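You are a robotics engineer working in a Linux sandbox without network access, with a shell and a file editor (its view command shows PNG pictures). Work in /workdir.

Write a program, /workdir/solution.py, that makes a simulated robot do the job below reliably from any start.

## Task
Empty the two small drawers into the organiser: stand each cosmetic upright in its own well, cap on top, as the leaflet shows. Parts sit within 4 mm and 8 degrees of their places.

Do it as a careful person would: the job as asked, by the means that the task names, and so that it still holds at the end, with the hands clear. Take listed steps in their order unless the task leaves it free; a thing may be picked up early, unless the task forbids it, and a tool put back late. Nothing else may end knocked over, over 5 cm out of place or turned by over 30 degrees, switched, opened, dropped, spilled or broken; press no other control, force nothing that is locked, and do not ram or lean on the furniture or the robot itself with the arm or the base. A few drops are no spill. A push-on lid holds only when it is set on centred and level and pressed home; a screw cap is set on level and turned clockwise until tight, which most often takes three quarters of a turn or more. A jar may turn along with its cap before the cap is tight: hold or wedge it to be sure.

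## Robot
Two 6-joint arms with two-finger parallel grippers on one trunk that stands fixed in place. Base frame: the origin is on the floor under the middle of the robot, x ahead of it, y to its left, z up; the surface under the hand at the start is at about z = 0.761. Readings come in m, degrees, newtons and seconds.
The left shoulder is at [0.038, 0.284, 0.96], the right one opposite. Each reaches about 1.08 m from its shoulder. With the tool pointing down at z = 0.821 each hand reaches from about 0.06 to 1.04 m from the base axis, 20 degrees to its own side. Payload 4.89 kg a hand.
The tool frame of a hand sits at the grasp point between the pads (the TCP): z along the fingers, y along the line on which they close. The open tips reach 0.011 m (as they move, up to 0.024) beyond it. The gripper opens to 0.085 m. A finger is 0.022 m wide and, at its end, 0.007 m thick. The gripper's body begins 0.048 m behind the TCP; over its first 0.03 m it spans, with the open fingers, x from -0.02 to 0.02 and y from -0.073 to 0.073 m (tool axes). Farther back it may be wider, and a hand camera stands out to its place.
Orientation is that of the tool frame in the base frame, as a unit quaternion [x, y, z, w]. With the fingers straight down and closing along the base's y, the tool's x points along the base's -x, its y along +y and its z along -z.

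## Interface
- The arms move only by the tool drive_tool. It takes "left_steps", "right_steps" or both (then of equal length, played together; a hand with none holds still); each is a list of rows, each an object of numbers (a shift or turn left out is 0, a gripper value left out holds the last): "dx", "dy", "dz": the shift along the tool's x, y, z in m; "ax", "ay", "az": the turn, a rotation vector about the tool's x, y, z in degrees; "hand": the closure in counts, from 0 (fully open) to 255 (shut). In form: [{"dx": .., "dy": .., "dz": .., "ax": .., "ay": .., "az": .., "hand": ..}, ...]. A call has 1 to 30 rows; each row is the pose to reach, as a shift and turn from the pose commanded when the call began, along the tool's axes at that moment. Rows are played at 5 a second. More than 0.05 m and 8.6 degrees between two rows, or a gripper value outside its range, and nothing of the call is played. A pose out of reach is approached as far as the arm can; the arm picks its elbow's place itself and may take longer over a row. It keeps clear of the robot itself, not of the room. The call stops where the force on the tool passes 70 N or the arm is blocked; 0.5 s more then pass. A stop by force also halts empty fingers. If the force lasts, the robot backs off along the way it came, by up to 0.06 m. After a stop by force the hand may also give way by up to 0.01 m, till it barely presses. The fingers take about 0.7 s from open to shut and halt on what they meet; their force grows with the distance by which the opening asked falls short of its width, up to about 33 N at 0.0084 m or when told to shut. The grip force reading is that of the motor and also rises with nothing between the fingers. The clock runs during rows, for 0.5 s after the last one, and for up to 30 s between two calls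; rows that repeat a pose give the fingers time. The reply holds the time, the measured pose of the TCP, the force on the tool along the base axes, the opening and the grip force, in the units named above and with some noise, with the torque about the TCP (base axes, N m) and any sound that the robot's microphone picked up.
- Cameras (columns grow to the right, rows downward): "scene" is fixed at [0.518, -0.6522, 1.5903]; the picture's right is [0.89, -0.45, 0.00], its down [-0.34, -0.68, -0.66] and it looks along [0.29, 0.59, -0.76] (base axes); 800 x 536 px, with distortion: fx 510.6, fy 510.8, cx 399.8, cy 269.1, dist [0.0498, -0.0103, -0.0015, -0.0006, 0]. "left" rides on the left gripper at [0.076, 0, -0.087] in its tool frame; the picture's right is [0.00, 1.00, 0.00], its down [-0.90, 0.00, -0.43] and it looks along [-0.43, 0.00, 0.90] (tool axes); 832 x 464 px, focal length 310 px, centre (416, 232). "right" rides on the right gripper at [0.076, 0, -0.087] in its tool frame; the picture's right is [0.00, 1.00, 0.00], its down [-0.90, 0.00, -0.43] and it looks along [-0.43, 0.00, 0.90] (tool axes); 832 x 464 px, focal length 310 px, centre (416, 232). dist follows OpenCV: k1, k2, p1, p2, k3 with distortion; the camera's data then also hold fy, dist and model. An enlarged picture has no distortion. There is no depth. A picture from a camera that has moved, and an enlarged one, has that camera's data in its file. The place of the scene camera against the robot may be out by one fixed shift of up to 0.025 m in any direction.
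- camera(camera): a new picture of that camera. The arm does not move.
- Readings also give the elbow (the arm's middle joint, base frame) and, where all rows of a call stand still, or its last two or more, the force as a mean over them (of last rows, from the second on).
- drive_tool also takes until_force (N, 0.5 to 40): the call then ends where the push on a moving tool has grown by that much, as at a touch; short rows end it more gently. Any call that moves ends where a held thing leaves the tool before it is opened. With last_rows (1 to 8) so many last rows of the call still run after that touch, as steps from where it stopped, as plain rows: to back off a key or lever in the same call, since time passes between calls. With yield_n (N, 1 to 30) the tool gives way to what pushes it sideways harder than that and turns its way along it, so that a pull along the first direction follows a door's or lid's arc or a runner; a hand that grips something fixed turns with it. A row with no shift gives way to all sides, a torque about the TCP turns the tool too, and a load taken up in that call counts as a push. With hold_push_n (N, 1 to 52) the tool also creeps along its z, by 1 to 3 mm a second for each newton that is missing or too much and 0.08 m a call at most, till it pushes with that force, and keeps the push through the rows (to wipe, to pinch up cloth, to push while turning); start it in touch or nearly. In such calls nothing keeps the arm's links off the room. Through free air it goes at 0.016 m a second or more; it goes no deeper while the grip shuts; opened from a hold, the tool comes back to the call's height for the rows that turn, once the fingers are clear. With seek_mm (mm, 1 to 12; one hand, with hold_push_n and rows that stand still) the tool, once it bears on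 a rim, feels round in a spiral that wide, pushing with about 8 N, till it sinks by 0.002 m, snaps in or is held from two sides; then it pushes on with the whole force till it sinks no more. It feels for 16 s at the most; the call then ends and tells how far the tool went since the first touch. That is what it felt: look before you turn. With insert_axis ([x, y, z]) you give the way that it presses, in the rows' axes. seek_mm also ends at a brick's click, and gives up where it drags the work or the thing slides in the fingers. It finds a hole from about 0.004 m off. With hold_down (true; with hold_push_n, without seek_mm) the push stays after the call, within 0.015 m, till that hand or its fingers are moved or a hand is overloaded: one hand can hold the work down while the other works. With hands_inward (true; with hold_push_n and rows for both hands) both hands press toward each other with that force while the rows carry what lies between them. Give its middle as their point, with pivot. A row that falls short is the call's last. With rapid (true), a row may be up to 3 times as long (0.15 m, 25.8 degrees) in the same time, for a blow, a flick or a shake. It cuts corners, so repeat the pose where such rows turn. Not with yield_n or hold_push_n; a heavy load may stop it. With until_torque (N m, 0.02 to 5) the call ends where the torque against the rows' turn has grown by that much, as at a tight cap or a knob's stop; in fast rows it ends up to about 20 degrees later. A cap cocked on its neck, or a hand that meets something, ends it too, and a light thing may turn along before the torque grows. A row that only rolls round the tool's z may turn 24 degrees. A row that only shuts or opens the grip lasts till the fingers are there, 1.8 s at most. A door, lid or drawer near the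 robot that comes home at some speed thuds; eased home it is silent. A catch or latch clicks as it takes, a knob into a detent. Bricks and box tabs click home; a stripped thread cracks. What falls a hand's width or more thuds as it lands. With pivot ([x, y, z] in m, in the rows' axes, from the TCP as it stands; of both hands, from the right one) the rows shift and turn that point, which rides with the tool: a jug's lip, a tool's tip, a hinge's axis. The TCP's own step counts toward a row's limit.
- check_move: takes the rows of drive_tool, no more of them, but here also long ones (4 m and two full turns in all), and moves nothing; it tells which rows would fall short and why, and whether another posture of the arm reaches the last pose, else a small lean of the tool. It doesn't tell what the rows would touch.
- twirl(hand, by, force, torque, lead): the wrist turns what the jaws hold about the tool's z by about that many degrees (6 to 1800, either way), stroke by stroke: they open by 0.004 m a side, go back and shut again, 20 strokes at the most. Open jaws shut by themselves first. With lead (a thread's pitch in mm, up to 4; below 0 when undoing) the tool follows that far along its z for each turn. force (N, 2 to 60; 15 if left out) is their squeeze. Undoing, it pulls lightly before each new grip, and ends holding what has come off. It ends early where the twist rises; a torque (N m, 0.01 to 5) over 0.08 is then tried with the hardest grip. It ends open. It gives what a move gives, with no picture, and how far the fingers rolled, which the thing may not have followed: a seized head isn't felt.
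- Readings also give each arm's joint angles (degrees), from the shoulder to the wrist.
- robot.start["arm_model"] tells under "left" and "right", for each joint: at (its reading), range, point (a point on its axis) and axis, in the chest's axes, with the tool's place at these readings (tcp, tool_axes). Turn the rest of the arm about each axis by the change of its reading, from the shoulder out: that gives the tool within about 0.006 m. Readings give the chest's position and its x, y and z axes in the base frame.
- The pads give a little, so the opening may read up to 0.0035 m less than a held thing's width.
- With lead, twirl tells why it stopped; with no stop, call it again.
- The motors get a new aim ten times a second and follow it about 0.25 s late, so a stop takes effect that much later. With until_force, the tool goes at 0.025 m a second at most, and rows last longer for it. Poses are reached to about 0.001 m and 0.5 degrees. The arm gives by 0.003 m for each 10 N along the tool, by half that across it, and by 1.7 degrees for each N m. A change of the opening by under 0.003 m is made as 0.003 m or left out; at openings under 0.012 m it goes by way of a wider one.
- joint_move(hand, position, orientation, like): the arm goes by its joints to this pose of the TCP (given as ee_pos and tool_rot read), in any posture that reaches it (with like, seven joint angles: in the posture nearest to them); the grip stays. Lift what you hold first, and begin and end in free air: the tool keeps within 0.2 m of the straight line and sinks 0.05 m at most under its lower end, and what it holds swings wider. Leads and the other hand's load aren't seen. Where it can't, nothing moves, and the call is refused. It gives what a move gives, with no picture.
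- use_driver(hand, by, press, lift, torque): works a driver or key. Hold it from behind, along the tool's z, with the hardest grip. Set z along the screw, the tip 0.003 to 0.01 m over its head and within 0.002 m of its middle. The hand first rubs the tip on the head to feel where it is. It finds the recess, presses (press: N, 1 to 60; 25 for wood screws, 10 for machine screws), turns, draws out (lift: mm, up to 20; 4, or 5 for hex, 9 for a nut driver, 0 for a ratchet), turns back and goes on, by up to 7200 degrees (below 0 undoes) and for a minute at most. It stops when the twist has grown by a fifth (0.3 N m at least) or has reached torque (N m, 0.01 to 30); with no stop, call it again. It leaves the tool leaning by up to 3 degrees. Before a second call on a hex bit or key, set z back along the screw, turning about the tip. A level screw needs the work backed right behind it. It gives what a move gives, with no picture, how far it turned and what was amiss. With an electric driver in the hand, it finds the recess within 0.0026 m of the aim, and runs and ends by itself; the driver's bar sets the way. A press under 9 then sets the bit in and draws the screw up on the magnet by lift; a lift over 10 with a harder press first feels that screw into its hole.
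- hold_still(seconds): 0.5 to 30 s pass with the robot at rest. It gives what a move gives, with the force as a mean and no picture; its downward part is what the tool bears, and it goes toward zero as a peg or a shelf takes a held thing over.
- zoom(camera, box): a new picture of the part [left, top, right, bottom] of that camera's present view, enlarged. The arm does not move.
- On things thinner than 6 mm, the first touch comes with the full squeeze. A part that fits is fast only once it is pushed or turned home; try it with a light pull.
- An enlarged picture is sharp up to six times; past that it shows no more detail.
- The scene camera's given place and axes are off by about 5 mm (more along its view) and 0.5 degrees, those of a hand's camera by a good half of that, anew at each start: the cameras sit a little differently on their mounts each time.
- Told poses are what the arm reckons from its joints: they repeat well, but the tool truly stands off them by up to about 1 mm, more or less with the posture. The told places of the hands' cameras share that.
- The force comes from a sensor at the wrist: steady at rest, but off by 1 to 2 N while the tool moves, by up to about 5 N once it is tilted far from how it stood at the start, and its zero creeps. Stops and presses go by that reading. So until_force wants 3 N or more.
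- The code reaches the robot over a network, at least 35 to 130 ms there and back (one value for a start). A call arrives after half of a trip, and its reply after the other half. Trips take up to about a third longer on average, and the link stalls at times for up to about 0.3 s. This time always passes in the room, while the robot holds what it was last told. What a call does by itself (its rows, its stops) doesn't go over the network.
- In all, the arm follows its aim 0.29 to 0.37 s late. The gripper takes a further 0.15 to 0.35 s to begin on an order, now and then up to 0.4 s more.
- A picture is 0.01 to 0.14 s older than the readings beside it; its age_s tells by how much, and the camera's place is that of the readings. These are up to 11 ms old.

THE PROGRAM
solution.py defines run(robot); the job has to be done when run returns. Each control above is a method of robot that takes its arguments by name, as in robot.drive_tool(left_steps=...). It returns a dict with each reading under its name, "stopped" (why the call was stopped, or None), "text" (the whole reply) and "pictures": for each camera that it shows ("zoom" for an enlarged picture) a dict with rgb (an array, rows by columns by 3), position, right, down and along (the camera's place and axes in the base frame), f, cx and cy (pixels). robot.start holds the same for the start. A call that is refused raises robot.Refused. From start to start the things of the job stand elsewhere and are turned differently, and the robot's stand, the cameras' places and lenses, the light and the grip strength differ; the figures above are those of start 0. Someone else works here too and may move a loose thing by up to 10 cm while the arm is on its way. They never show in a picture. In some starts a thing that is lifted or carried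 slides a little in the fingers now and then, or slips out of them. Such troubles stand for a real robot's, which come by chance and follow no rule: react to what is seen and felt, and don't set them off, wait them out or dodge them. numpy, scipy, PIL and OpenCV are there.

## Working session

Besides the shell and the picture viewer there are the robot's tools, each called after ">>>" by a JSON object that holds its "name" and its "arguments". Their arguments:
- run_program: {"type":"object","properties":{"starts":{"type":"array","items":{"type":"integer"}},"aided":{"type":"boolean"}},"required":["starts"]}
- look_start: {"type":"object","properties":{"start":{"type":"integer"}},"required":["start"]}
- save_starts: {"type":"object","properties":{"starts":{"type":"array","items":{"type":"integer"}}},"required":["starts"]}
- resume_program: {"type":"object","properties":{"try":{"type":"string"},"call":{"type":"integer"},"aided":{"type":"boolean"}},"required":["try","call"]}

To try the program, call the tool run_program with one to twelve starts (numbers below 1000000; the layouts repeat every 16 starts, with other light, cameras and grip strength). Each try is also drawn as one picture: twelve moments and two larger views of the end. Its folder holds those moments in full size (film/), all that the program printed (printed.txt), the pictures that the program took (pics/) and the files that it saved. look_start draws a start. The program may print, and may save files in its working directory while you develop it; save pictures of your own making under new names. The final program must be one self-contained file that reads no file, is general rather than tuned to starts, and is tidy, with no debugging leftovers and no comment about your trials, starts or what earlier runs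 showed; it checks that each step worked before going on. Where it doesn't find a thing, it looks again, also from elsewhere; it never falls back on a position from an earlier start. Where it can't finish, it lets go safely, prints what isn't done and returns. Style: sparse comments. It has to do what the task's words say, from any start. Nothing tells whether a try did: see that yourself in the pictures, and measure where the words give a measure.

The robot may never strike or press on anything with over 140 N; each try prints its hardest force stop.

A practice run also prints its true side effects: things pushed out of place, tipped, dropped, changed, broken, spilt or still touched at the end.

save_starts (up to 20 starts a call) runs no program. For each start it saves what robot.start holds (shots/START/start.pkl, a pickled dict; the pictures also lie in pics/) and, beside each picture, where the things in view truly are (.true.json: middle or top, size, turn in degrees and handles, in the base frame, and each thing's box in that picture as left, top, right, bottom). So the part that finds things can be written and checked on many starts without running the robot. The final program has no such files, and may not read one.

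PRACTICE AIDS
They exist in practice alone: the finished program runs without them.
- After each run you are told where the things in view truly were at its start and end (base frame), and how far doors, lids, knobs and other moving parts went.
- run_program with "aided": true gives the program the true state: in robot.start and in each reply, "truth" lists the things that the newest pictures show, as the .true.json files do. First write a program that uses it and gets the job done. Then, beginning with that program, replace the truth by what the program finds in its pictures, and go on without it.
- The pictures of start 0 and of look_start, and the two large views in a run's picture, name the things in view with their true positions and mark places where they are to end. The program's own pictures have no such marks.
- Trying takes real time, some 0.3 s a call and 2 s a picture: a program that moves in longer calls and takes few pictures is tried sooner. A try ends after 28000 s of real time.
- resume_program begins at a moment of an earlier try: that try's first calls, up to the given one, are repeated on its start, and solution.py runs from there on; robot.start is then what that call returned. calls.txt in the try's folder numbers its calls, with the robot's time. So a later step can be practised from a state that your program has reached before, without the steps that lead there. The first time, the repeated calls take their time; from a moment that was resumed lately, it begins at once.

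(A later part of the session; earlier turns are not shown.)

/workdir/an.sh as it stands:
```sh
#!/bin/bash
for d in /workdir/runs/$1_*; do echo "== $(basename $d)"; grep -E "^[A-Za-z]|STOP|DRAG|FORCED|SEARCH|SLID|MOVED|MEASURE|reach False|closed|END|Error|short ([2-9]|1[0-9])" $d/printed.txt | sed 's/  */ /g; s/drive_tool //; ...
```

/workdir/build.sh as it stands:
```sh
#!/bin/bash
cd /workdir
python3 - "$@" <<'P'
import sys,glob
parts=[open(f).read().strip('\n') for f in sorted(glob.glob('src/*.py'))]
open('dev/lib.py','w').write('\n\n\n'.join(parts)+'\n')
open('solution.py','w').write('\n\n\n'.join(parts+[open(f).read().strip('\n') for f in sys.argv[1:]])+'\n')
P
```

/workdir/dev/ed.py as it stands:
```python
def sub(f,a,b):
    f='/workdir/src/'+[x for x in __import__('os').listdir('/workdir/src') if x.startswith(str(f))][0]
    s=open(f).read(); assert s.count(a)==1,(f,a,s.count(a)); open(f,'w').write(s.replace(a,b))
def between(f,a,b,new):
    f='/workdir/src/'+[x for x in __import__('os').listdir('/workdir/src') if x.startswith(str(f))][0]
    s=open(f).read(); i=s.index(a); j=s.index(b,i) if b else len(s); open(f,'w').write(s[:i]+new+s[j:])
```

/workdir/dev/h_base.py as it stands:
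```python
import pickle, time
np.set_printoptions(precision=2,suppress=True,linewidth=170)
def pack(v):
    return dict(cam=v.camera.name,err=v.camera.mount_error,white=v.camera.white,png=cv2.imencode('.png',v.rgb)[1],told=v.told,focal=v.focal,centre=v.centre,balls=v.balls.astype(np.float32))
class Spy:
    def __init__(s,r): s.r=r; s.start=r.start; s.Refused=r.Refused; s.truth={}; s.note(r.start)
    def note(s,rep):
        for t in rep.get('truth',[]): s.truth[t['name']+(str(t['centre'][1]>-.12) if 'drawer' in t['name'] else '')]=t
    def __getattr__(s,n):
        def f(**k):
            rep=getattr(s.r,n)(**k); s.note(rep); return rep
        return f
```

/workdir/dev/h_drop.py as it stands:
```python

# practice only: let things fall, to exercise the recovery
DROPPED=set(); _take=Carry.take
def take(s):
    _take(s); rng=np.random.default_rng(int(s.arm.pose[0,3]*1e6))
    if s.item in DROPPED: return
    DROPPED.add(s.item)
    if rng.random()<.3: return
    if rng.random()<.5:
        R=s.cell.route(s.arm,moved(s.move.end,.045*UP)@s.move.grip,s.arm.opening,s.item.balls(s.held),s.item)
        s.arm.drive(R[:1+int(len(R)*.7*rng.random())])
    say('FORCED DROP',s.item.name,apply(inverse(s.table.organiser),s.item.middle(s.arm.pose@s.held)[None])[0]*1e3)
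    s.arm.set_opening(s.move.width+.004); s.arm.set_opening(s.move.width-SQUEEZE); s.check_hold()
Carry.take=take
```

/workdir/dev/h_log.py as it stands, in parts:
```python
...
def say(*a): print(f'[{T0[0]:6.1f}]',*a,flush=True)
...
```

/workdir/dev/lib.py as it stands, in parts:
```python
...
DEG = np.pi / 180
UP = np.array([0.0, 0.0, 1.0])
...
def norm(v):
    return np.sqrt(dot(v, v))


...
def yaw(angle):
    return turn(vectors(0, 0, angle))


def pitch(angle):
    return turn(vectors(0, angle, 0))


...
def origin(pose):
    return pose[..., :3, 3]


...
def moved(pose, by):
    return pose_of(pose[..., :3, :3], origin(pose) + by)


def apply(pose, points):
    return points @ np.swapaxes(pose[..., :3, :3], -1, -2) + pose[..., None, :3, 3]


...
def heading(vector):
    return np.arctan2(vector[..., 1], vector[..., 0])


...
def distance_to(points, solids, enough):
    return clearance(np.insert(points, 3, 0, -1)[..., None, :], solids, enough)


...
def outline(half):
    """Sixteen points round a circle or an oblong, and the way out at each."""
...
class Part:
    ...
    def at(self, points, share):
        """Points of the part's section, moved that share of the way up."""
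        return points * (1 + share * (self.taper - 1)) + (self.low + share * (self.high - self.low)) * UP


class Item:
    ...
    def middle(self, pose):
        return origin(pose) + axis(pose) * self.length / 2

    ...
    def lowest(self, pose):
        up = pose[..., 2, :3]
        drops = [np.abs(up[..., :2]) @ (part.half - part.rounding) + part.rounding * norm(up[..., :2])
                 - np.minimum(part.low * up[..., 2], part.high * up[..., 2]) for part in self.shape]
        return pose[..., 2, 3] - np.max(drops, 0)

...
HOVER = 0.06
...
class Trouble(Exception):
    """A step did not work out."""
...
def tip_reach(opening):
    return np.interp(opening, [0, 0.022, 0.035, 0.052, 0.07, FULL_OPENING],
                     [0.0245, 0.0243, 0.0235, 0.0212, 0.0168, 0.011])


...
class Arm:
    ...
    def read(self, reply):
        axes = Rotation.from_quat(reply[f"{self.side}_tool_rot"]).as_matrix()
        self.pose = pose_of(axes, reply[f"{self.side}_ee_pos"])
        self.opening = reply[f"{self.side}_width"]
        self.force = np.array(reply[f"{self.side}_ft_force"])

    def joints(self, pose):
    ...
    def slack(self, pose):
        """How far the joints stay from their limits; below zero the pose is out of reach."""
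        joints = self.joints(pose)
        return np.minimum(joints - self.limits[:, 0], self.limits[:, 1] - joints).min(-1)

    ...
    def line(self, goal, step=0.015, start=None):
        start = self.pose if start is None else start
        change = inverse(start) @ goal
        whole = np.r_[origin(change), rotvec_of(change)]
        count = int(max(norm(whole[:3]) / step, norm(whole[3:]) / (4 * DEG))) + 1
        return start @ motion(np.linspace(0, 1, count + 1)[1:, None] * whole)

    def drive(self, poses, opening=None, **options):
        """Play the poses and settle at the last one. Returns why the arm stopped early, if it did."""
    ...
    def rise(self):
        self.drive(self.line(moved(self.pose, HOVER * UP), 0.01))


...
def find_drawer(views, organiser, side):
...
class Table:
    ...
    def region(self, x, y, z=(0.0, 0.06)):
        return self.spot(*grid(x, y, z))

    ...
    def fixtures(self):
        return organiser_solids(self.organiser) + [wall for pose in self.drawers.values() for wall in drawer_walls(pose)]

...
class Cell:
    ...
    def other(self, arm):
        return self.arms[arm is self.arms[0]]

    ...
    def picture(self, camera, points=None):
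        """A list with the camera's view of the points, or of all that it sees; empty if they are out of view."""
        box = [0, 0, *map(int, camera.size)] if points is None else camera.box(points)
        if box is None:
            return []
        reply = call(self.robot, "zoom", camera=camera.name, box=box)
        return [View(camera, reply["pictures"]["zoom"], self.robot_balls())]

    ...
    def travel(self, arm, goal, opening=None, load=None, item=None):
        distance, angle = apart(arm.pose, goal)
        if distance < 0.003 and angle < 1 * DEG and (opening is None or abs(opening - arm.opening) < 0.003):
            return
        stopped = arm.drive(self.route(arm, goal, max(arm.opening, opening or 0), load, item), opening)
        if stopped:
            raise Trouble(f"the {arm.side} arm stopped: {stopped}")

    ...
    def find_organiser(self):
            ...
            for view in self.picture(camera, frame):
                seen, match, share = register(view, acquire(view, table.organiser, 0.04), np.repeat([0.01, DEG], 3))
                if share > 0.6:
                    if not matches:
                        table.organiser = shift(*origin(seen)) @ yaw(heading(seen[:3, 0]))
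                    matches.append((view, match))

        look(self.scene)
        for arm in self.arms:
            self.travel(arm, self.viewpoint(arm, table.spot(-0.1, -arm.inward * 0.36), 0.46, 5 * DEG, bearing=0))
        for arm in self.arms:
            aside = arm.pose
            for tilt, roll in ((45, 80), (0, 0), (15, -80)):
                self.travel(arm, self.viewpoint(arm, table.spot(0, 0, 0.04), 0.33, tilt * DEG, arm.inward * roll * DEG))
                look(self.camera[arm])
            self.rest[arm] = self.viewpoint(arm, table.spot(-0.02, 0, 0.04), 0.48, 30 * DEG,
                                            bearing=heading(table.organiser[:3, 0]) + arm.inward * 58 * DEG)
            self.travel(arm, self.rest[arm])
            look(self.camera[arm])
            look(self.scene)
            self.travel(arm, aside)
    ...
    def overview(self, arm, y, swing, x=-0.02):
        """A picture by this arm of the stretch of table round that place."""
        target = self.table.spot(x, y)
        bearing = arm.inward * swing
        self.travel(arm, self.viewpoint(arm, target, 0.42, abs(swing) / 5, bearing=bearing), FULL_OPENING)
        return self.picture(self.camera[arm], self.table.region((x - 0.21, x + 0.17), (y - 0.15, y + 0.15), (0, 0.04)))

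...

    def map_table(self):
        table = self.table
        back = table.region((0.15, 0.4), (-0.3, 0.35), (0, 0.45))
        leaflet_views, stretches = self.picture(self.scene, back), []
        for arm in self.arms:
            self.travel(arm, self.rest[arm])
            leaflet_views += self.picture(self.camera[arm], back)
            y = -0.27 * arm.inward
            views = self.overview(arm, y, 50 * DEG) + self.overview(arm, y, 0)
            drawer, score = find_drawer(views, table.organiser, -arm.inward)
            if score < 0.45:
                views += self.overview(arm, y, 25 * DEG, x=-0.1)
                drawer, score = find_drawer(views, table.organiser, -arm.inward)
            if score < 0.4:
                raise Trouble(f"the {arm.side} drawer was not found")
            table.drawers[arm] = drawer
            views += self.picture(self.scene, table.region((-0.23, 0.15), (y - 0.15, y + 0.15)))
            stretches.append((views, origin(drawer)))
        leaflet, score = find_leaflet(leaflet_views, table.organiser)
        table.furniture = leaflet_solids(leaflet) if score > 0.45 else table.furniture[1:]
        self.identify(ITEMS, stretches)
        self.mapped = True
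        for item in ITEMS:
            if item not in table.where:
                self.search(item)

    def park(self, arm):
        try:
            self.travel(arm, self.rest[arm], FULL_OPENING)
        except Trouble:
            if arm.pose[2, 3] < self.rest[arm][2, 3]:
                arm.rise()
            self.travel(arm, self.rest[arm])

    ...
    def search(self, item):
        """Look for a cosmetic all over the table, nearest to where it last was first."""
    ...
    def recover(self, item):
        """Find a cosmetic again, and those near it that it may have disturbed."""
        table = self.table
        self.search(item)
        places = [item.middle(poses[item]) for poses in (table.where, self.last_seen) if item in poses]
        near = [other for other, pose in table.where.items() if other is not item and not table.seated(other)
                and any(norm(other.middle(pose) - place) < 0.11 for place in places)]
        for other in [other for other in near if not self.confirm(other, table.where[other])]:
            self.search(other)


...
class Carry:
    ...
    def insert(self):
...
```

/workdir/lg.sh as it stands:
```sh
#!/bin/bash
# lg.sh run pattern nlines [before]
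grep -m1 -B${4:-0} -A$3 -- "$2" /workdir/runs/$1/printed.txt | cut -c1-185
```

```bash
cd /workdir && grep -v "^ *$" runs/014_start1/printed.txt | tail -8 | cut -c1-200
```

```text
  File "solution.py", line 1940, in f
    pre=before(s,*a,**k) if before else None
        ~~~~~~^^^^^^^^^^
  File "solution.py", line 1962, in <lambda>
    wrap(Carry,'reach',lambda s,r,p:say('  reach',r),lambda s:say(s.item.name,describe(s.move),'ENDS'*(s.move.width==s.item.length)))
                                                                                               ~~~~~~^^~~~~~~~~~~~~~~~~~~~~~~~~~~~~
TypeError: can't multiply sequence by non-int of type 'numpy.bool'
[  54.9] END real 107 cpu 22
```

```bash
cd /workdir && rm -rf runs/014_* && sed -i "s/'ENDS'\*(s.move.width==s.item.length)/'ENDS'*bool(s.move.width==s.item.length)/" dev/h_log.py && sed -i 's/STOP|DRAG/STOP|ENDS|DRAG/' an.sh && ./build.sh dev/h_base.py dev/h_log.py dev/h_drop.py && python3 -c "import solution" && python3 -m pyflakes solution.py 2>&1 | head
```

```text
python3.13: No module named pyflakes
```

>>> {"name": "run_program", "arguments": {"starts": [7,12], "aided": true}}

```text
start 7: the program ran to its end; ended at 878 s after 576 calls; force stops 0; side effects: none; picture: runs/015_start7/film.png
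truly, at the start (base frame, m): cosmetics organiser middle [0.9, -0.078, 0.803], turned -94.0 degrees; banana lip balm middle [0.744, -0.337, 0.789], turned -90.0 degrees; blueberry lip balm middle [0.792, 0.276, 0.789], turned -97.0 degrees; melon lip balm middle [0.777, 0.13, 0.789], turned -89.0 degrees; brick lipstick middle [0.753, -0.266, 0.789], turned -100.0 degrees; lilac nail varnish middle [0.876, -0.424, 0.819], turned -124.0 degrees; mint nail varnish middle [0.952, 0.23, 0.819], turned -69.0 degrees; apricot nail varnish middle [0.742, -0.414, 0.819], turned -74.0 degrees; musk oil roller middle [0.788, 0.201, 0.79], turned -93.0 degrees; lime roll-on middle [0.884, -0.35, 0.825], turned -124.0 degrees; lotus cologne middle [0.874, -0.274, 0.789], turned -92.0 degrees; vetiver cologne middle [0.905, 0.119, 0.789], turned -96.0 degrees; night cream jar middle [0.892, 0.275, 0.802], turned -125.0 degrees; small drawer middle [0.798, -0.343, 0.798], turned -94.0 degrees; small drawer middle [0.839, 0.199, 0.798], turned -94.0 degrees; grey work board middle [0.823, -0.072, 0.772], turned -94.0 degrees
truly, at the end (base frame, m): cosmetics organiser middle [0.9, -0.128, 0.803], turned -89.0 degrees; banana lip balm middle [0.845, -0.047, 0.818], turned -114.0 degrees; blueberry lip balm middle [0.845, -0.102, 0.818], turned -78.0 degrees; melon lip balm middle [0.846, -0.156, 0.818], turned -101.0 degrees; brick lipstick middle [0.846, -0.211, 0.813], turned 60.0 degrees; lilac nail varnish middle [0.898, -0.047, 0.834], turned -99.0 degrees; mint nail varnish middle [0.9, -0.101, 0.834], turned -86.0 degrees; apricot nail varnish middle [0.9, -0.155, 0.834], turned -46.0 degrees; musk oil roller middle [0.9, -0.21, 0.828], turned -108.0 degrees; lime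 roll-on middle [0.953, -0.046, 0.855], turned -61.0 degrees; lotus cologne middle [0.954, -0.1, 0.859], turned -89.0 degrees; vetiver cologne middle [0.955, -0.155, 0.859], turned -90.0 degrees; night cream jar middle [0.956, -0.208, 0.832], turned -176.0 degrees; small drawer middle [0.839, 0.199, 0.798], turned -94.0 degrees; small drawer middle [0.795, -0.364, 0.798], turned -95.0 degrees; face wash tube cap middle [0.865, -0.531, 0.801], turned 84.0 degrees
truly, parts that move: upper vanity chest drawer slides from 0 (shut) to 150 (open) mm: 0 at the start, 0 to 0 on the way, 0 at the end; lower vanity chest drawer slides from 0 (shut) to 150 (open) mm: 0 at the start, 0 to 0 on the way, 0 at the end

start 12: the program ran to its end; ended at 831 s after 520 calls; force stops 0; side effects: none; picture: runs/015_start12/film.png
truly, at the start (base frame, m): cosmetics organiser middle [0.905, -0.058, 0.787], turned -86.0 degrees; banana lip balm middle [0.789, -0.337, 0.773], turned -82.0 degrees; blueberry lip balm middle [0.747, 0.277, 0.773], turned -89.0 degrees; melon lip balm middle [0.753, 0.13, 0.773], turned -81.0 degrees; brick lipstick middle [0.786, -0.266, 0.773], turned -92.0 degrees; lilac nail varnish middle [0.932, -0.404, 0.803], turned -116.0 degrees; mint nail varnish middle [0.874, 0.191, 0.803], turned -156.0 degrees; apricot nail varnish middle [0.797, -0.414, 0.803], turned -66.0 degrees; musk oil roller middle [0.753, 0.201, 0.774], turned -85.0 degrees; lime roll-on middle [0.928, -0.329, 0.809], turned -116.0 degrees; lotus cologne middle [0.907, -0.256, 0.773], turned -84.0 degrees; vetiver cologne middle [0.881, 0.138, 0.773], turned -88.0 degrees; night cream jar middle [0.912, 0.296, 0.786], turned -64.0 degrees; small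 drawer middle [0.843, -0.335, 0.782], turned -86.0 degrees; small drawer middle [0.804, 0.207, 0.782], turned -86.0 degrees; grey work board middle [0.827, -0.064, 0.756], turned -86.0 degrees
truly, at the end (base frame, m): cosmetics organiser middle [0.905, -0.058, 0.787], turned -86.0 degrees; banana lip balm middle [0.846, 0.019, 0.802], turned -83.0 degrees; blueberry lip balm middle [0.85, -0.035, 0.802], turned -104.0 degrees; melon lip balm middle [0.853, -0.089, 0.802], turned -110.0 degrees; brick lipstick middle [0.857, -0.143, 0.797], turned -75.0 degrees; lilac nail varnish middle [0.9, 0.023, 0.818], turned -100.0 degrees; mint nail varnish middle [0.904, -0.032, 0.818], turned -166.0 degrees; apricot nail varnish middle [0.907, -0.084, 0.818], turned -147.0 degrees; musk oil roller middle [0.912, -0.139, 0.812], turned -95.0 degrees; lime roll-on middle [0.954, 0.027, 0.839], turned -114.0 degrees; lotus cologne middle [0.957, -0.026, 0.843], turned -86.0 degrees; vetiver cologne middle [0.961, -0.08, 0.843], turned -86.0 degrees; night cream jar middle [0.966, -0.135, 0.816], turned -143.0 degrees; small drawer middle [0.843, -0.335, 0.782], turned -86.0 degrees; small drawer middle [0.804, 0.207, 0.782], turned -86.0 degrees; face wash tube cap middle [0.953, -0.521, 0.785], turned 92.0 degrees
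truly, parts that move: upper vanity chest drawer slides from 0 (shut) to 150 (open) mm: 0 at the start, 0 to 0 on the way, 0 at the end
```

```bash
cd /workdir && ./an.sh 015
```

```text
== 015_start12
[ 108.2] reach False
[ 110.6] reach False
[ 187.2] FORCED DROP night cream jar [ 31.61 351.15 87.27]
[ 190.8] closed 33.3 for 43.6
night cream jar: it has left the fingers
[ 193.2] SEARCH night cream jar [ 31.61 351.14 87.27]
[ 197.1] SEARCH done (([ 32.56, 364.44, 27.5 ]), ([0., 0., 1.]), 'err [-0.8 1.11 0.63] lean 0.0/0')
[ 206.2] reach False
[ 254.0] FORCED DROP vetiver cologne [-126.08 49.29 73.05]
[ 257.7] closed 22.1 for 32.0
vetiver cologne: it has left the fingers
[ 260.1] SEARCH vetiver cologne [-126.07 49.39 73.15]
[ 262.6] SEARCH done (([-141.75, 43.57, 9. ]), ([0.97, 0.25, 0. ]), 'err [-0.83 0.45 0.13] lean 90.0/90')
[ 294.5] reach False
[ 339.4] FORCED DROP mint nail varnish [-12.1 250.27 104.18]
[ 342.8] closed 3.9 for 14.6
mint nail varnish: it has left the fingers
[ 345.0] SEARCH mint nail varnish [-12.1 250.37 104.18]
[ 347.6] SEARCH done (([-13.47, 250.78, 44. ]), ([0., 0., 1.]), 'err [-1.19 0.36 0.13] lean 0.0/0')
[ 395.3] FORCED DROP lilac nail varnish [ 1.72 -346.58 103.92]
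[ 398.8] closed 3.9 for 14.6
lilac nail varnish: it has left the fingers
[ 401.0] SEARCH lilac nail varnish [ 1.62 -346.57 103.92]
[ 404.0] SEARCH done (([ 1.33, -347.56, 44. ]), ([0., 0., 1.]), 'err [-0.76 0.76 0.13] lean 0.0/0')
[ 457.3] FORCED DROP musk oil roller [-119.15 222.31 95.64]
[ 460.9] closed 11.7 for 21.8
musk oil roller: it has left the fingers
[ 463.3] SEARCH musk oil roller [-119.03 222.5 95.54]
[ 466.8] SEARCH done (([-111.9 , 226.18, 15.9 ]), ([1. , 0.01, 0. ]), 'err [-1.78 0.41 0.03] lean 90.0/90')
[ 523.6] FORCED DROP apricot nail varnish [-54.57 -78.08 102.45]
[ 527.2] closed 3.6 for 14.6
apricot nail varnish: it has left the fingers
[ 529.7] SEARCH apricot nail varnish [-54.47 -78.09 102.25]
[ 532.3] SEARCH done (([-49.87, -29.58, 37.34]), ([-0.09, 0.99, -0.1 ]), 'err [-0.71 0.38 0.46] lean 96.0/96')
[ 532.3] apricot nail varnish r c3.43 b90 h39 e1 w78 sp7 sl34,59 S ENDS
[ 573.9] MOVED [-4.7 -7.83 -1.69] 39 apricot nail varnish lr [0.69, 0.69, 0.63, 0.47, 0.45] err [-0.33 0.47 0.46] lean 96.0/96
[ 573.9] reach False
[ 622.3] FORCED DROP blueberry lip balm [-133.45 343.95 74.12]
[ 626.0] closed 8.3 for 18.6
blueberry lip balm: it has left the fingers
[ 628.2] SEARCH blueberry lip balm [-133.38 343.93 74.05]
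[ 631.8] SEARCH done (([-131.55, 345.1 , 14.3 ]), ([1. , 0.02, 0. ]), 'err [-1.26 0.53 0.43] lean 90.0/90')
[ 711.5] FORCED DROP brick lipstick [-133.36 -197.92 73.91]
[ 715.2] closed 8.1 for 18.4
brick lipstick: it has left the fingers
[ 717.6] SEARCH brick lipstick [-133.37 -198.02 73.71]
[ 721.2] SEARCH done (([-127.3 , -200.02, 14.2 ]), ([ 1. , -0.03, 0. ]), 'err [-1.06 -0.56 0.33] lean 90.0/90')
[ 772.6] FORCED DROP melon lip balm [-137.81 197.58 74.11]
[ 776.2] closed 8.3 for 18.6
melon lip balm: it has left the fingers
[ 778.6] SEARCH melon lip balm [-137.81 197.58 74.01]
[ 782.2] SEARCH done (([-134. , 198.11, 14.3 ]), ([0.99, 0.1 , 0. ]), 'err [-1.53 0.09 0.43] lean 90.0/90')
[ 819.5] END real 1102 cpu 128
== 015_start7
[ 148.1] FORCED DROP lime roll-on [-17.63 -32.57 144.89]
[ 151.8] closed 33.1 for 43.6
lime roll-on: it has left the fingers
[ 153.9] SEARCH lime roll-on [-17.31 -32.84 144.89]
[ 156.7] SEARCH done (([-216.9 , -53.67, 21.8 ]), ([0.98, 0.21, 0. ]), 'err [ 1.22 -0.39 0.3 ] lean 90.0/90')
[ 234.2] FORCED DROP vetiver cologne [-10.49 197.92 73.86]
[ 237.8] closed 22.1 for 32.0
vetiver cologne: it has left the fingers
[ 240.1] SEARCH vetiver cologne [-10.42 197.86 73.92]
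[ 242.9] SEARCH done (([ -9.83, 198.55, 14. ]), ([ 0.99, -0.11, 0. ]), 'err [ 0.62 0.33 -0.5 ] lean 90.0/90')
[ 323.7] FORCED DROP mint nail varnish [ -4.14 139.22 105.55]
[ 329.1] MEASURE no views
[ 332.6] STOP {} row 3 (left hand): the held thing left the tool; the comman
mint nail varnish: it has left the fingers
[ 334.7] SEARCH mint nail varnish [ 0.21 26.03 100.16]
[ 337.9] SEARCH done (([ 5.85, 40.74, 53.37]), ([ 0.18, -0.98, 0. ]), 'err [-0.09 0.51 -0.13] lean 90.0/89')
[ 337.9] mint nail varnish r c3.21 b90 h39 e5 w78 sp7 sl44,61 S ENDS
[ 349.6] reach False
[ 359.5] reach False
[ 359.5] mint nail varnish r c3.38 b90 h39 e3 w78 sp7 sl43,61 S ENDS
[ 396.6] reach False
[ 429.1] MOVED [ -4.87 -20.43 0.5 ] 27 lilac nail varnish slr [0.61, 0.39] err [ 0.4 0.07 -0.5 ] lean 0.0/0
[ 429.1] reach False
[ 441.5] FORCED DROP lilac nail varnish [ -31.96 -316.44 104.04]
[ 444.8] closed 3.6 for 14.6
lilac nail varnish: it has left the fingers
[ 447.2] SEARCH lilac nail varnish [ -31.96 -316.44 104.04]
[ 450.7] SEARCH done (([ -32.19, -316.17, 44. ]), ([0., 0., 1.]), 'err [ 0.36 -0.12 -0.5 ] lean 0.0/0')
[ 500.3] FORCED DROP musk oil roller [-107.48 330.53 76.04]
[ 504.1] closed 11.5 for 21.8
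musk oil roller: it has left the fingers
[ 506.4] SEARCH musk oil roller [-107.48 330.53 75.94]
[ 509.9] SEARCH done (([-106.41, 330.16, 15.9 ]), ([ 1. , -0.05, 0. ]), 'err [-0.43 -0.66 -0.6 ] lean 90.0/90')
[ 555.3] MOVED [ -5.04 -18.53 0.5 ] 38 apricot nail varnish slr [0.73, 0.42] err [ 0.51 -0.22 -0.5 ] lean 0.0/0
[ 555.3] reach False
[ 569.7] FORCED DROP apricot nail varnish [-166.28 -302.79 104.34]
[ 573.2] closed 3.6 for 14.6
apricot nail varnish: it has left the fingers
[ 575.3] SEARCH apricot nail varnish [-166.28 -302.89 104.44]
[ 578.7] SEARCH done (([-167.58, -303.47, 44. ]), ([0., 0., 1.]), 'err [ 0.18 -0.3 -0.5 ] lean 0.0/0')
[ 578.7] MOVED [ -3.3 -14.23 0.2 ] 41 banana lip balm slr [0.7, 0.7] err [ 0.41 -0.64 -0.2 ] lean 90.0/90
[ 664.2] FORCED DROP banana lip balm [-152.68 -179.83 100.56]
[ 667.7] closed 8.4 for 18.6
banana lip balm: it has left the fingers
[ 670.0] SEARCH banana lip balm [-152.58 -180.03 100.56]
[ 673.4] SEARCH done (([-147.99, -180.84, 14.3 ]), ([1. , 0.03, 0. ]), 'err [ 0.12 -0.11 -0.2 ] lean 90.0/90')
[ 673.4] MOVED [ -1.82 -15.29 0.3 ] 48 brick lipstick slr [0.61, 0.61] err [ 0.33 0.17 -0.3 ] lean 90.0/90
[ 749.3] FORCED DROP brick lipstick [-112.42 -124.26 99.66]
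[ 752.8] closed 7.9 for 18.4
brick lipstick: it has left the fingers
[ 755.0] SEARCH brick lipstick [-112.32 -124.37 99.86]
[ 758.2] SEARCH done (([ -83.42, -129.38, 14.2 ]), ([ 0.99, -0.13, 0. ]), 'err [ 0.2 0.14 -0.3 ] lean 90.0/90')
[ 771.5] MOVED [-46.2 -62.14 0.3 ] 57 brick lipstick slr [0.56, 0.55, 0.49, 0.45, 0.38] err [ 2.32 3.58 -0.3 ] lean 90.0/90
[ 771.5] reach False
[ 776.1] reach False
[ 821.6] FORCED DROP melon lip balm [-119.42 259.93 73.43]
[ 825.1] closed 8.4 for 18.6
melon lip balm: it has left the fingers
[ 827.1] SEARCH melon lip balm [-119.42 259.93 73.43]
[ 830.6] SEARCH done (([-113.33, 260.24, 14.3 ]), ([1. , 0.01, 0. ]), 'err [-0.01 -0.1 -0.2 ] lean 90.0/90')
[ 869.1] END real 1214 cpu 159
```

```bash
cd /workdir && ./lg.sh 015_start7 "FORCED DROP mint" 32 6 | cut -c1-190; grep -n -E "^ *(17[0-9]|18[0-9]|19[0-9]|20[0-9]|21[0-9])" runs/015_start7/calls.txt | awk '{print}' | grep -E "3[123][0-9]\.[0-9]" | cut -c1-120 | head -30
```

```text
[ 304.8]   let go 39.1
[ 304.8]   well  vetive slr 0.47 0.32
[ 304.8] mint nail varnish l c0.55 b25 h42 e1 w15 sp12 sl51,37 W 
[ 312.4]   locate 18 mint nail varnish lr [0.66, 0.42] err [-0.25 -0.79 -0.5 ] lean 0.0/0
[ 312.4]   reach True
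[ 321.1]   took 15.1 F [-0.5  0.  -0.2]
[ 323.7] FORCED DROP mint nail varnish [ -4.14 139.22 105.55]
[ 329.1]     reg scene [-0.98  2.04 -0.73] 0.25 of 96
[ 329.1]     reg left [-1.82  2.99 -0.53] 0.38 of 173
[ 329.1]     reg right [-6.34 -7.21  6.39] 0.33 of 147
[ 329.1]   follow [  3.32 -49.69   0.  ] 5.1
[ 329.1]   MEASURE no views
[ 332.6]    STOP drive_tool {} stopped in row 3 (left hand): the held thing left the tool; the comman
[ 332.6]   TROUBLE in bring it has left the fingers
[ 334.7]   let go 3.6
mint nail varnish: it has left the fingers
[ 334.7] SEARCH mint nail varnish [  0.21  26.03 100.16]
[ 337.9]   follow [-0.54 -0.12  0.  ] 0.0
[ 337.9]   WELL FAILED 19 mint n slr 0.23 0.17
[ 337.9]   mint nail varnish err [-0.09  0.51 -0.13] lean 90.0/89
[ 337.9] SEARCH done (array([ 5.85, 40.74, 53.37]), array([ 0.18, -0.98,  0.  ]), 'err [-0.09  0.51 -0.13] lean 90.0/89')
[ 337.9] mint nail varnish r c3.21 b90 h39 e5 w78 sp7 sl44,61 S ENDS
[ 349.6]   locate 20 mint nail varnish slr [0.6, 0.61, 0.43, 0.42, 0.4] err [ 0.57 -0.57 -1.16] lean 96.0/89
[ 349.6]   reach False
[ 349.6] mint nail varnish l c2.31 b135 h14 e0 w24 sp12 sl42,56 S 
[ 359.5]   locate 21 mint nail varnish lr [0.65, 0.59, 0.48, 0.4, 0.36] err [-0.03  0.6  -0.61] lean 89.3/89
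[ 359.5]   reach False
[ 359.5] mint nail varnish r c3.38 b90 h39 e3 w78 sp7 sl43,61 S ENDS
[ 371.1]   locate 22 mint nail varnish slr [0.6, 0.43, 0.43, 0.41, 0.39] err [ 0.17 -0.29  0.01] lean 89.3/89
[ 371.1]   reach True
[ 380.3]   took 78.5 F [ 0.2 -0.6  1.4]
[ 383.1]   measure 23 slr m 0.69 change [ 1.3  -0.52  0.54] [1.04 0.98 5.01] err [-0.21 -0.55  0.13] lean 96.8/98 w 78.5
[ 387.7]   lower short 0.3 xy [-0.4   0.07] F [-0.6  0.1 -0.4]
[ 391.6]   let go 85.2
[ 391.6] mint nail varnish r c1.39 b55 h46 e2 w15 sp12 sl33,52 W 
[ 396.6]   locate 24 mint nail varnish slr [0.71, 0.71, 0.49, 0.45] err [ 0.71 -0.44 -0.16] lean 96.0/96
[ 396.6]   reach False
[ 396.6] mint nail varnish r c1.40 b55 h46 e2 w15 sp12 sl33,52 W 
[ 396.6]   locate 25 mint nail varnish slr [0.72, 0.71, 0.61, 0.49, 0.41] err [ 0.52 -0.39 -0.16] lean 96.0/96
178:178 312.4 s drive_tool
179:179 312.5 s zoom
180:180 312.6 s zoom
181:181 317.0 s drive_tool
182:182 318.8 s drive_tool
183:183 321.1 s drive_tool
184:184 323.7 s drive_tool
185:185 325.3 s drive_tool
186:186 327.2 s drive_tool
187:187 329.1 s drive_tool
188:188 329.1 s zoom
189:189 329.3 s zoom
190:190 329.5 s zoom
191:191 329.6 s zoom
192:192 329.7 s zoom
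193:193 329.8 s zoom
194:194 332.6 s drive_tool
195:195 334.7 s drive_tool
196:196 337.9 s drive_tool
197:197 338.0 s zoom
198:198 338.1 s zoom
199:199 338.2 s zoom
```

```bash
cd /workdir && ls runs/015_start7/pics | grep -E "^(179|180|188|189|190|191|192|193)_" | grep png; cat mont.py | head -20; python3 mont.py m.png 3 0.6 $(ls runs/015_start7/pics/{188,189,190,191,192,193}_*.png)
```

```text
190_zoom.png
191_zoom.png
import cv2,numpy as np,sys
# usage: mont.py out cols scale files...
out,cols,sc=sys.argv[1],int(sys.argv[2]),float(sys.argv[3])
ims=[cv2.imread(f) for f in sys.argv[4:]]
h=max(i.shape[0] for i in ims);w=max(i.shape[1] for i in ims)
T=[]
for f,i in zip(sys.argv[4:],ims):
    t=np.zeros((h,w,3),np.uint8);t[:i.shape[0],:i.shape[1]]=i
    t=cv2.resize(t,None,fx=sc,fy=sc,interpolation=cv2.INTER_AREA)
    cv2.putText(t,f.split('/')[-1][:-4],(3,14),0,0.5,(0,255,255),1)
    T.append(t)
while len(T)%cols:T.append(np.zeros_like(T[0]))
cv2.imwrite(out,np.vstack([np.hstack(T[i:i+cols]) for i in range(0,len(T),cols)]))ls: cannot access 'runs/015_start7/pics/188_*.png': No such file or directory
ls: cannot access 'runs/015_start7/pics/189_*.png': No such file or directory
ls: cannot access 'runs/015_start7/pics/192_*.png': No such file or directory
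ls: cannot access 'runs/015_start7/pics/193_*.png': No such file or directory
```

View /workdir/m.png

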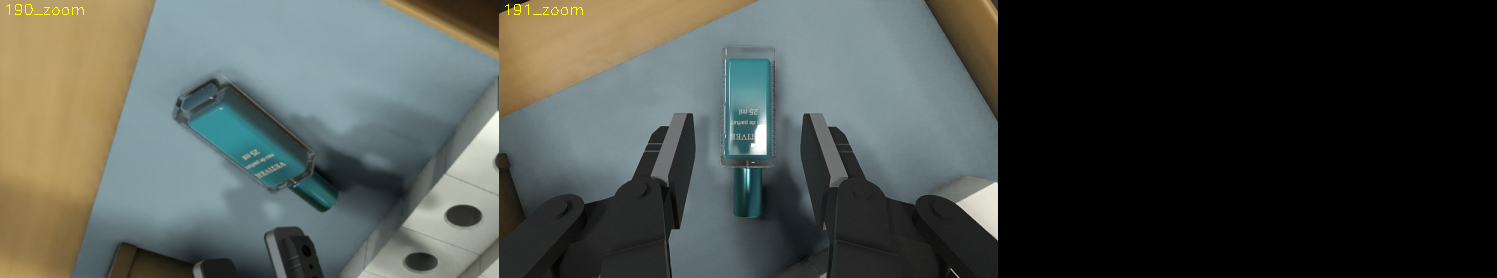

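```bash
cd /workdir && ls runs/015_start7/pics | wc -l; ls runs/015_start7/pics | sed -n 300,312p; python3 - <<'E'
import glob,os
L=open('runs/015_start7/calls.txt').read().split('\n'); k=sum('zoom' in l for l in L[:187])
Z=sorted(glob.glob('runs/015_start7/pics/*_zoom.png')); print(len(Z),sum('zoom' in l for l in L),Z[k:k+6])
os.system('python3 mont.py m.png 3 0.6 '+' '.join(Z[k:k+6]))
E
```

```text
676
311_zoom.png
312_zoom.json
312_zoom.png
313_zoom.json
313_zoom.png
319_zoom.json
319_zoom.png
320_zoom.json
320_zoom.png
321_zoom.json
321_zoom.png
325_zoom.json
325_zoom.png
335 335 ['runs/015_start7/pics/219_zoom.png', 'runs/015_start7/pics/220_zoom.png', 'runs/015_start7/pics/221_zoom.png', 'runs/015_start7/pics/222_zoom.png', 'runs/015_start7/pics/223_zoom.png', 'runs/015_start7/pics/224_zoom.png']
```

View /workdir/m.png

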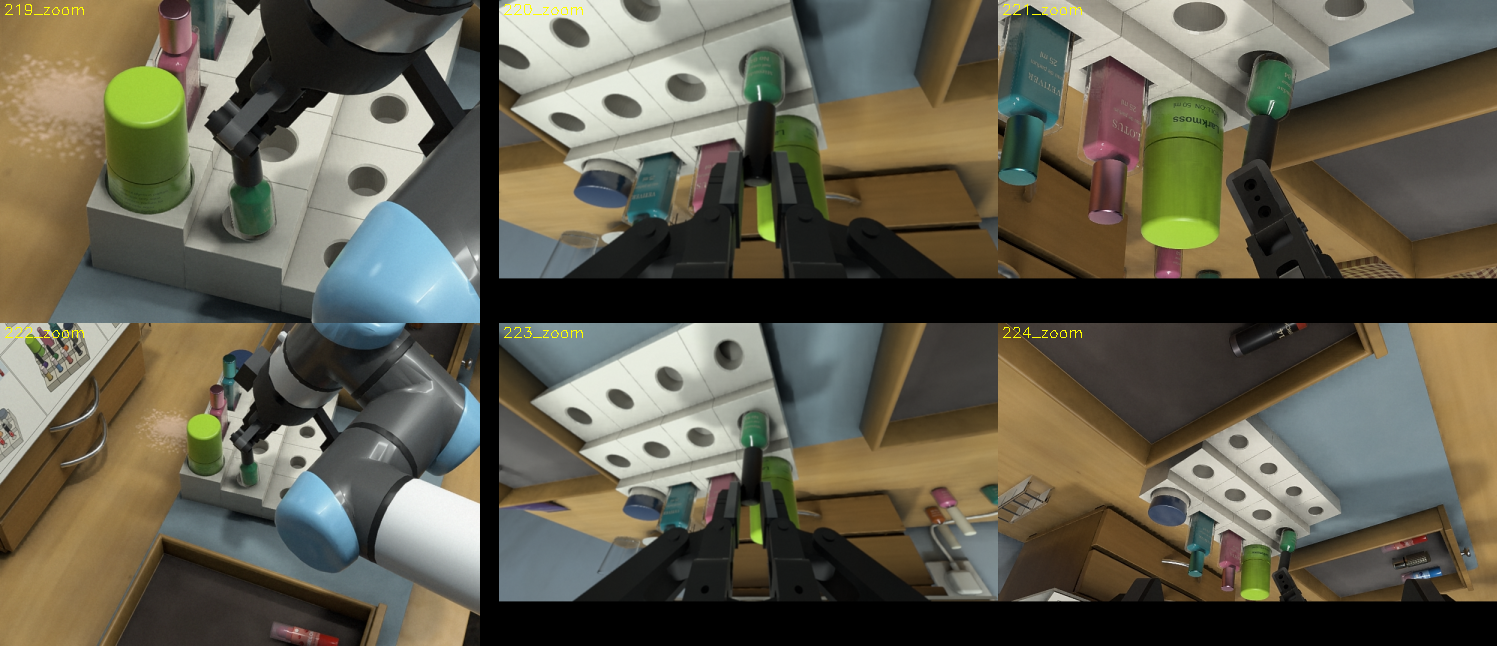

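```bash
cd /workdir && rm -rf runs/015_*/pics && python3 - <<'E'
import sys; sys.path.insert(0,'dev')
from ed import *
between(7,'    def map_table(self):','''        leaflet, score = find_leaflet''','''    def survey_drawer(self, arm):
        """Find the drawer on this arm's side, and return the pictures taken of it."""
        table, y = self.table, -0.27 * arm.inward
        views = self.overview(arm, y, 50 * DEG)
        for swing, x, least in ((0, -0.02, 0.45), (25 * DEG, -0.1, 0.4)):
            views += self.overview(arm, y, swing, x)
            drawer, score = find_drawer(views, table.organiser, -arm.inward)
            if score > least:
                table.drawers[arm] = drawer
                break
        if arm not in table.drawers:
            raise Trouble(f"the {arm.side} drawer was not found")
        return views + self.picture(self.scene, table.region((-0.23, 0.15), (y - 0.15, y + 0.15)))

    def map_table(self):
        table = self.table
        back = table.region((0.15, 0.4), (-0.3, 0.35), (0, 0.45))
        leaflet_views, stretches = self.picture(self.scene, back), []
        for arm in self.arms:
            self.park(arm)
            leaflet_views += self.picture(self.camera[arm], back)
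            stretches.append((self.survey_drawer(arm), origin(table.drawers[arm])))
''')
sub(7,'''        near = [other for other, pose in table.where''','''        for arm in self.arms:
            if any(norm(place - origin(table.drawers[arm])) < 0.18 for place in places):
                self.park(self.other(arm))
                self.survey_drawer(arm)
        near = [other for other, pose in table.where''')
sub(7,'"""Find a cosmetic again, and those near it that it may have disturbed."""','"""Find a cosmetic again, and also what is near it and may have been disturbed."""')
open('dev/h_wall.py','w').write('''
# practice only: push things against walls first, to exercise end grips and dragging
def shove(cell,item,way):
    tb=cell.table; P=tb.where[item]; mid=item.middle(P); arm=min(cell.arms,key=lambda a:norm(origin(tb.drawers[a])-mid))
    way=tb.drawers[arm][:3,:3]@np.array(way,float)
    S=apply(P,np.vstack([p.at(outline(p.half)[0],s) for p in item.shape for s in np.linspace(0,1,7)]))
    d=np.arange(0,.15,.0005); g=distance_to(S+d[:,None,None]*way,tb.fixtures(),.01).min(-1); d=d[np.argmax(g<.0003)]
    back=-((S-mid)@way).min()+.007
    tip=mid-way*(back+.008); tip[2]=item.lowest(P)+.005
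    T=[moved(yaw(heading(way)+s*np.pi/2)@pitch(np.pi),tip+tip_reach(0)*UP) for s in (1,-1)]; T=max(T,key=lambda t:arm.slack(t)-.1*abs(arm.joints(t)[5]))
    say('FORCED SHOVE',item.name,d*1e3)
    cell.park(cell.other(arm)); cell.travel(arm,moved(T,HOVER*UP),0); arm.drive(arm.line(T,.004),until_force=6)
    arm.drive(arm.line(moved(T,(d+.008)*way),.002),until_force=4); arm.drive(arm.line(moved(arm.pose,-.004*way),.002)); arm.rise(); cell.park(arm)
    cell.last_seen[item]=moved(P,d*way); cell.search(item)
_stow=stow; DONE=set()
def stow(cell,item,lost):
    W={'lot':[(0,1,0)],'vet':[(0,-1,0)],'blu':[(0,1,0),(-1,0,0)],'bri':[(0,1,0)],'mel':[(-1,0,0),(0,-1,0)],'mus':[(-1,0,0)]}.get(item.name[:3],[])
    if item not in DONE:
        DONE.add(item)
        for w in W:
            try: shove(cell,item,w)
            except (Trouble,KeyError) as e: say('FORCED SHOVE failed',e)
    _stow(cell,item,lost)
''')
E
./build.sh dev/h_base.py dev/h_log.py dev/h_wall.py && python3 -c "import solution"
```

```text
(no output)
```

>>> {"name": "run_program", "arguments": {"starts": [0,15], "aided": true}}

```text
start 0: the program ran to its end; ended at 821 s after 506 calls; force stops 0; side effects: none; picture: runs/016_start0/film.png
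truly, at the start (base frame, m): cosmetics organiser middle [0.877, -0.115, 0.795], turned -90.0 degrees; banana lip balm middle [0.743, -0.387, 0.782], turned -86.0 degrees; blueberry lip balm middle [0.74, 0.229, 0.782], turned -92.0 degrees; melon lip balm middle [0.737, 0.082, 0.782], turned -84.0 degrees; brick lipstick middle [0.745, -0.315, 0.781], turned -96.0 degrees; lilac nail varnish middle [0.882, -0.462, 0.811], turned -120.0 degrees; mint nail varnish middle [0.83, 0.165, 0.811], turned 99.0 degrees; apricot nail varnish middle [0.747, -0.463, 0.811], turned -70.0 degrees; musk oil roller middle [0.742, 0.153, 0.783], turned -88.0 degrees; lime roll-on middle [0.883, -0.387, 0.818], turned -120.0 degrees; lotus cologne middle [0.867, -0.313, 0.781], turned -88.0 degrees; vetiver cologne middle [0.865, 0.082, 0.781], turned -92.0 degrees; night cream jar middle [0.905, 0.257, 0.795], turned 57.0 degrees; small drawer middle [0.793, 0.156, 0.79], turned -89.0 degrees; small drawer middle [0.797, -0.388, 0.79], turned -90.0 degrees; grey work board middle [0.799, -0.116, 0.764], turned -90.0 degrees
truly, at the end (base frame, m): cosmetics organiser middle [0.877, -0.115, 0.795], turned -90.0 degrees; banana lip balm middle [0.823, -0.034, 0.811], turned -85.0 degrees; blueberry lip balm middle [0.823, -0.088, 0.811], turned 175.0 degrees; melon lip balm middle [0.823, -0.142, 0.811], turned -116.0 degrees; brick lipstick middle [0.823, -0.197, 0.806], turned -60.0 degrees; lilac nail varnish middle [0.877, -0.034, 0.826], turned -102.0 degrees; mint nail varnish middle [0.876, -0.088, 0.826], turned 83.0 degrees; apricot nail varnish middle [0.877, -0.142, 0.826], turned -45.0 degrees; musk oil roller middle [0.878, -0.197, 0.821], turned -108.0 degrees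; lime roll-on middle [0.93, -0.033, 0.848], turned -51.0 degrees; lotus cologne middle [0.931, -0.087, 0.852], turned -90.0 degrees; vetiver cologne middle [0.931, -0.141, 0.852], turned -90.0 degrees; night cream jar middle [0.931, -0.196, 0.825], turned 11.0 degrees; small drawer middle [0.789, 0.155, 0.79], turned -90.0 degrees; small drawer middle [0.797, -0.388, 0.79], turned -90.0 degrees; face wash tube cap middle [0.879, -0.569, 0.793], turned 88.0 degrees
truly, parts that move: upper vanity chest drawer slides from 0 (shut) to 150 (open) mm: 0 at the start, 0 to 0 on the way, 0 at the end; lower vanity chest drawer slides from 0 (shut) to 150 (open) mm: 0 at the start, 0 to 0 on the way, 0 at the end

start 15: the program ran to its end; ended at 1422 s after 1080 calls; force stops 0; side effects: none; picture: runs/016_start15/film.png
truly, at the start (base frame, m): cosmetics organiser middle [0.866, -0.178, 0.791], turned -92.0 degrees; banana lip balm middle [0.72, -0.443, 0.777], turned -88.0 degrees; blueberry lip balm middle [0.745, 0.172, 0.777], turned -95.0 degrees; melon lip balm middle [0.735, 0.026, 0.777], turned -87.0 degrees; brick lipstick middle [0.726, -0.372, 0.777], turned -98.0 degrees; lilac nail varnish middle [0.855, -0.525, 0.807], turned -122.0 degrees; mint nail varnish middle [0.869, 0.163, 0.807], turned -129.0 degrees; apricot nail varnish middle [0.72, -0.52, 0.807], turned -72.0 degrees; musk oil roller middle [0.743, 0.097, 0.779], turned -91.0 degrees; lime roll-on middle [0.86, -0.45, 0.814], turned -122.0 degrees; lotus cologne middle [0.847, -0.374, 0.777], turned -90.0 degrees; vetiver cologne middle [0.863, 0.019, 0.777], turned -94.0 degrees; night cream jar middle [0.981, 0.027, 0.78], turned -160.0 degrees; small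 drawer middle [0.774, -0.447, 0.786], turned -92.0 degrees; grey work board middle [0.788, -0.175, 0.76], turned -92.0 degrees; small drawer middle [0.794, 0.097, 0.786], turned -92.0 degrees
truly, at the end (base frame, m): cosmetics organiser middle [0.866, -0.178, 0.791], turned -92.0 degrees; banana lip balm middle [0.815, -0.095, 0.806], turned -89.0 degrees; blueberry lip balm middle [0.813, -0.149, 0.806], turned -111.0 degrees; melon lip balm middle [0.811, -0.203, 0.806], turned -88.0 degrees; brick lipstick middle [0.809, -0.256, 0.801], turned -62.0 degrees; lilac nail varnish middle [0.869, -0.097, 0.822], turned -106.0 degrees; mint nail varnish middle [0.867, -0.151, 0.822], turned -146.0 degrees; apricot nail varnish middle [0.865, -0.205, 0.822], turned -45.0 degrees; musk oil roller middle [0.705, 0.098, 0.779], turned -93.0 degrees; lime roll-on middle [0.924, -0.099, 0.844], turned -50.0 degrees; lotus cologne middle [0.92, -0.152, 0.848], turned -91.0 degrees; vetiver cologne middle [0.92, -0.206, 0.848], turned -93.0 degrees; night cream jar middle [0.917, -0.261, 0.821], turned 175.0 degrees; small drawer middle [0.774, -0.447, 0.786], turned -92.0 degrees; small drawer middle [0.79, 0.096, 0.786], turned -92.0 degrees; face wash tube cap middle [0.861, -0.641, 0.789], turned 87.0 degrees
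truly, parts that move: upper vanity chest drawer slides from 0 (shut) to 150 (open) mm: 0 at the start, 0 to 0 on the way, 0 at the end; lower vanity chest drawer slides from 0 (shut) to 150 (open) mm: 0 at the start, 0 to 0 on the way, 0 at the end; table lamp switch slides from 0 (shut) to 2 (open) mm: -0 at the start, -0 to -0 on the way, -0 at the end
```

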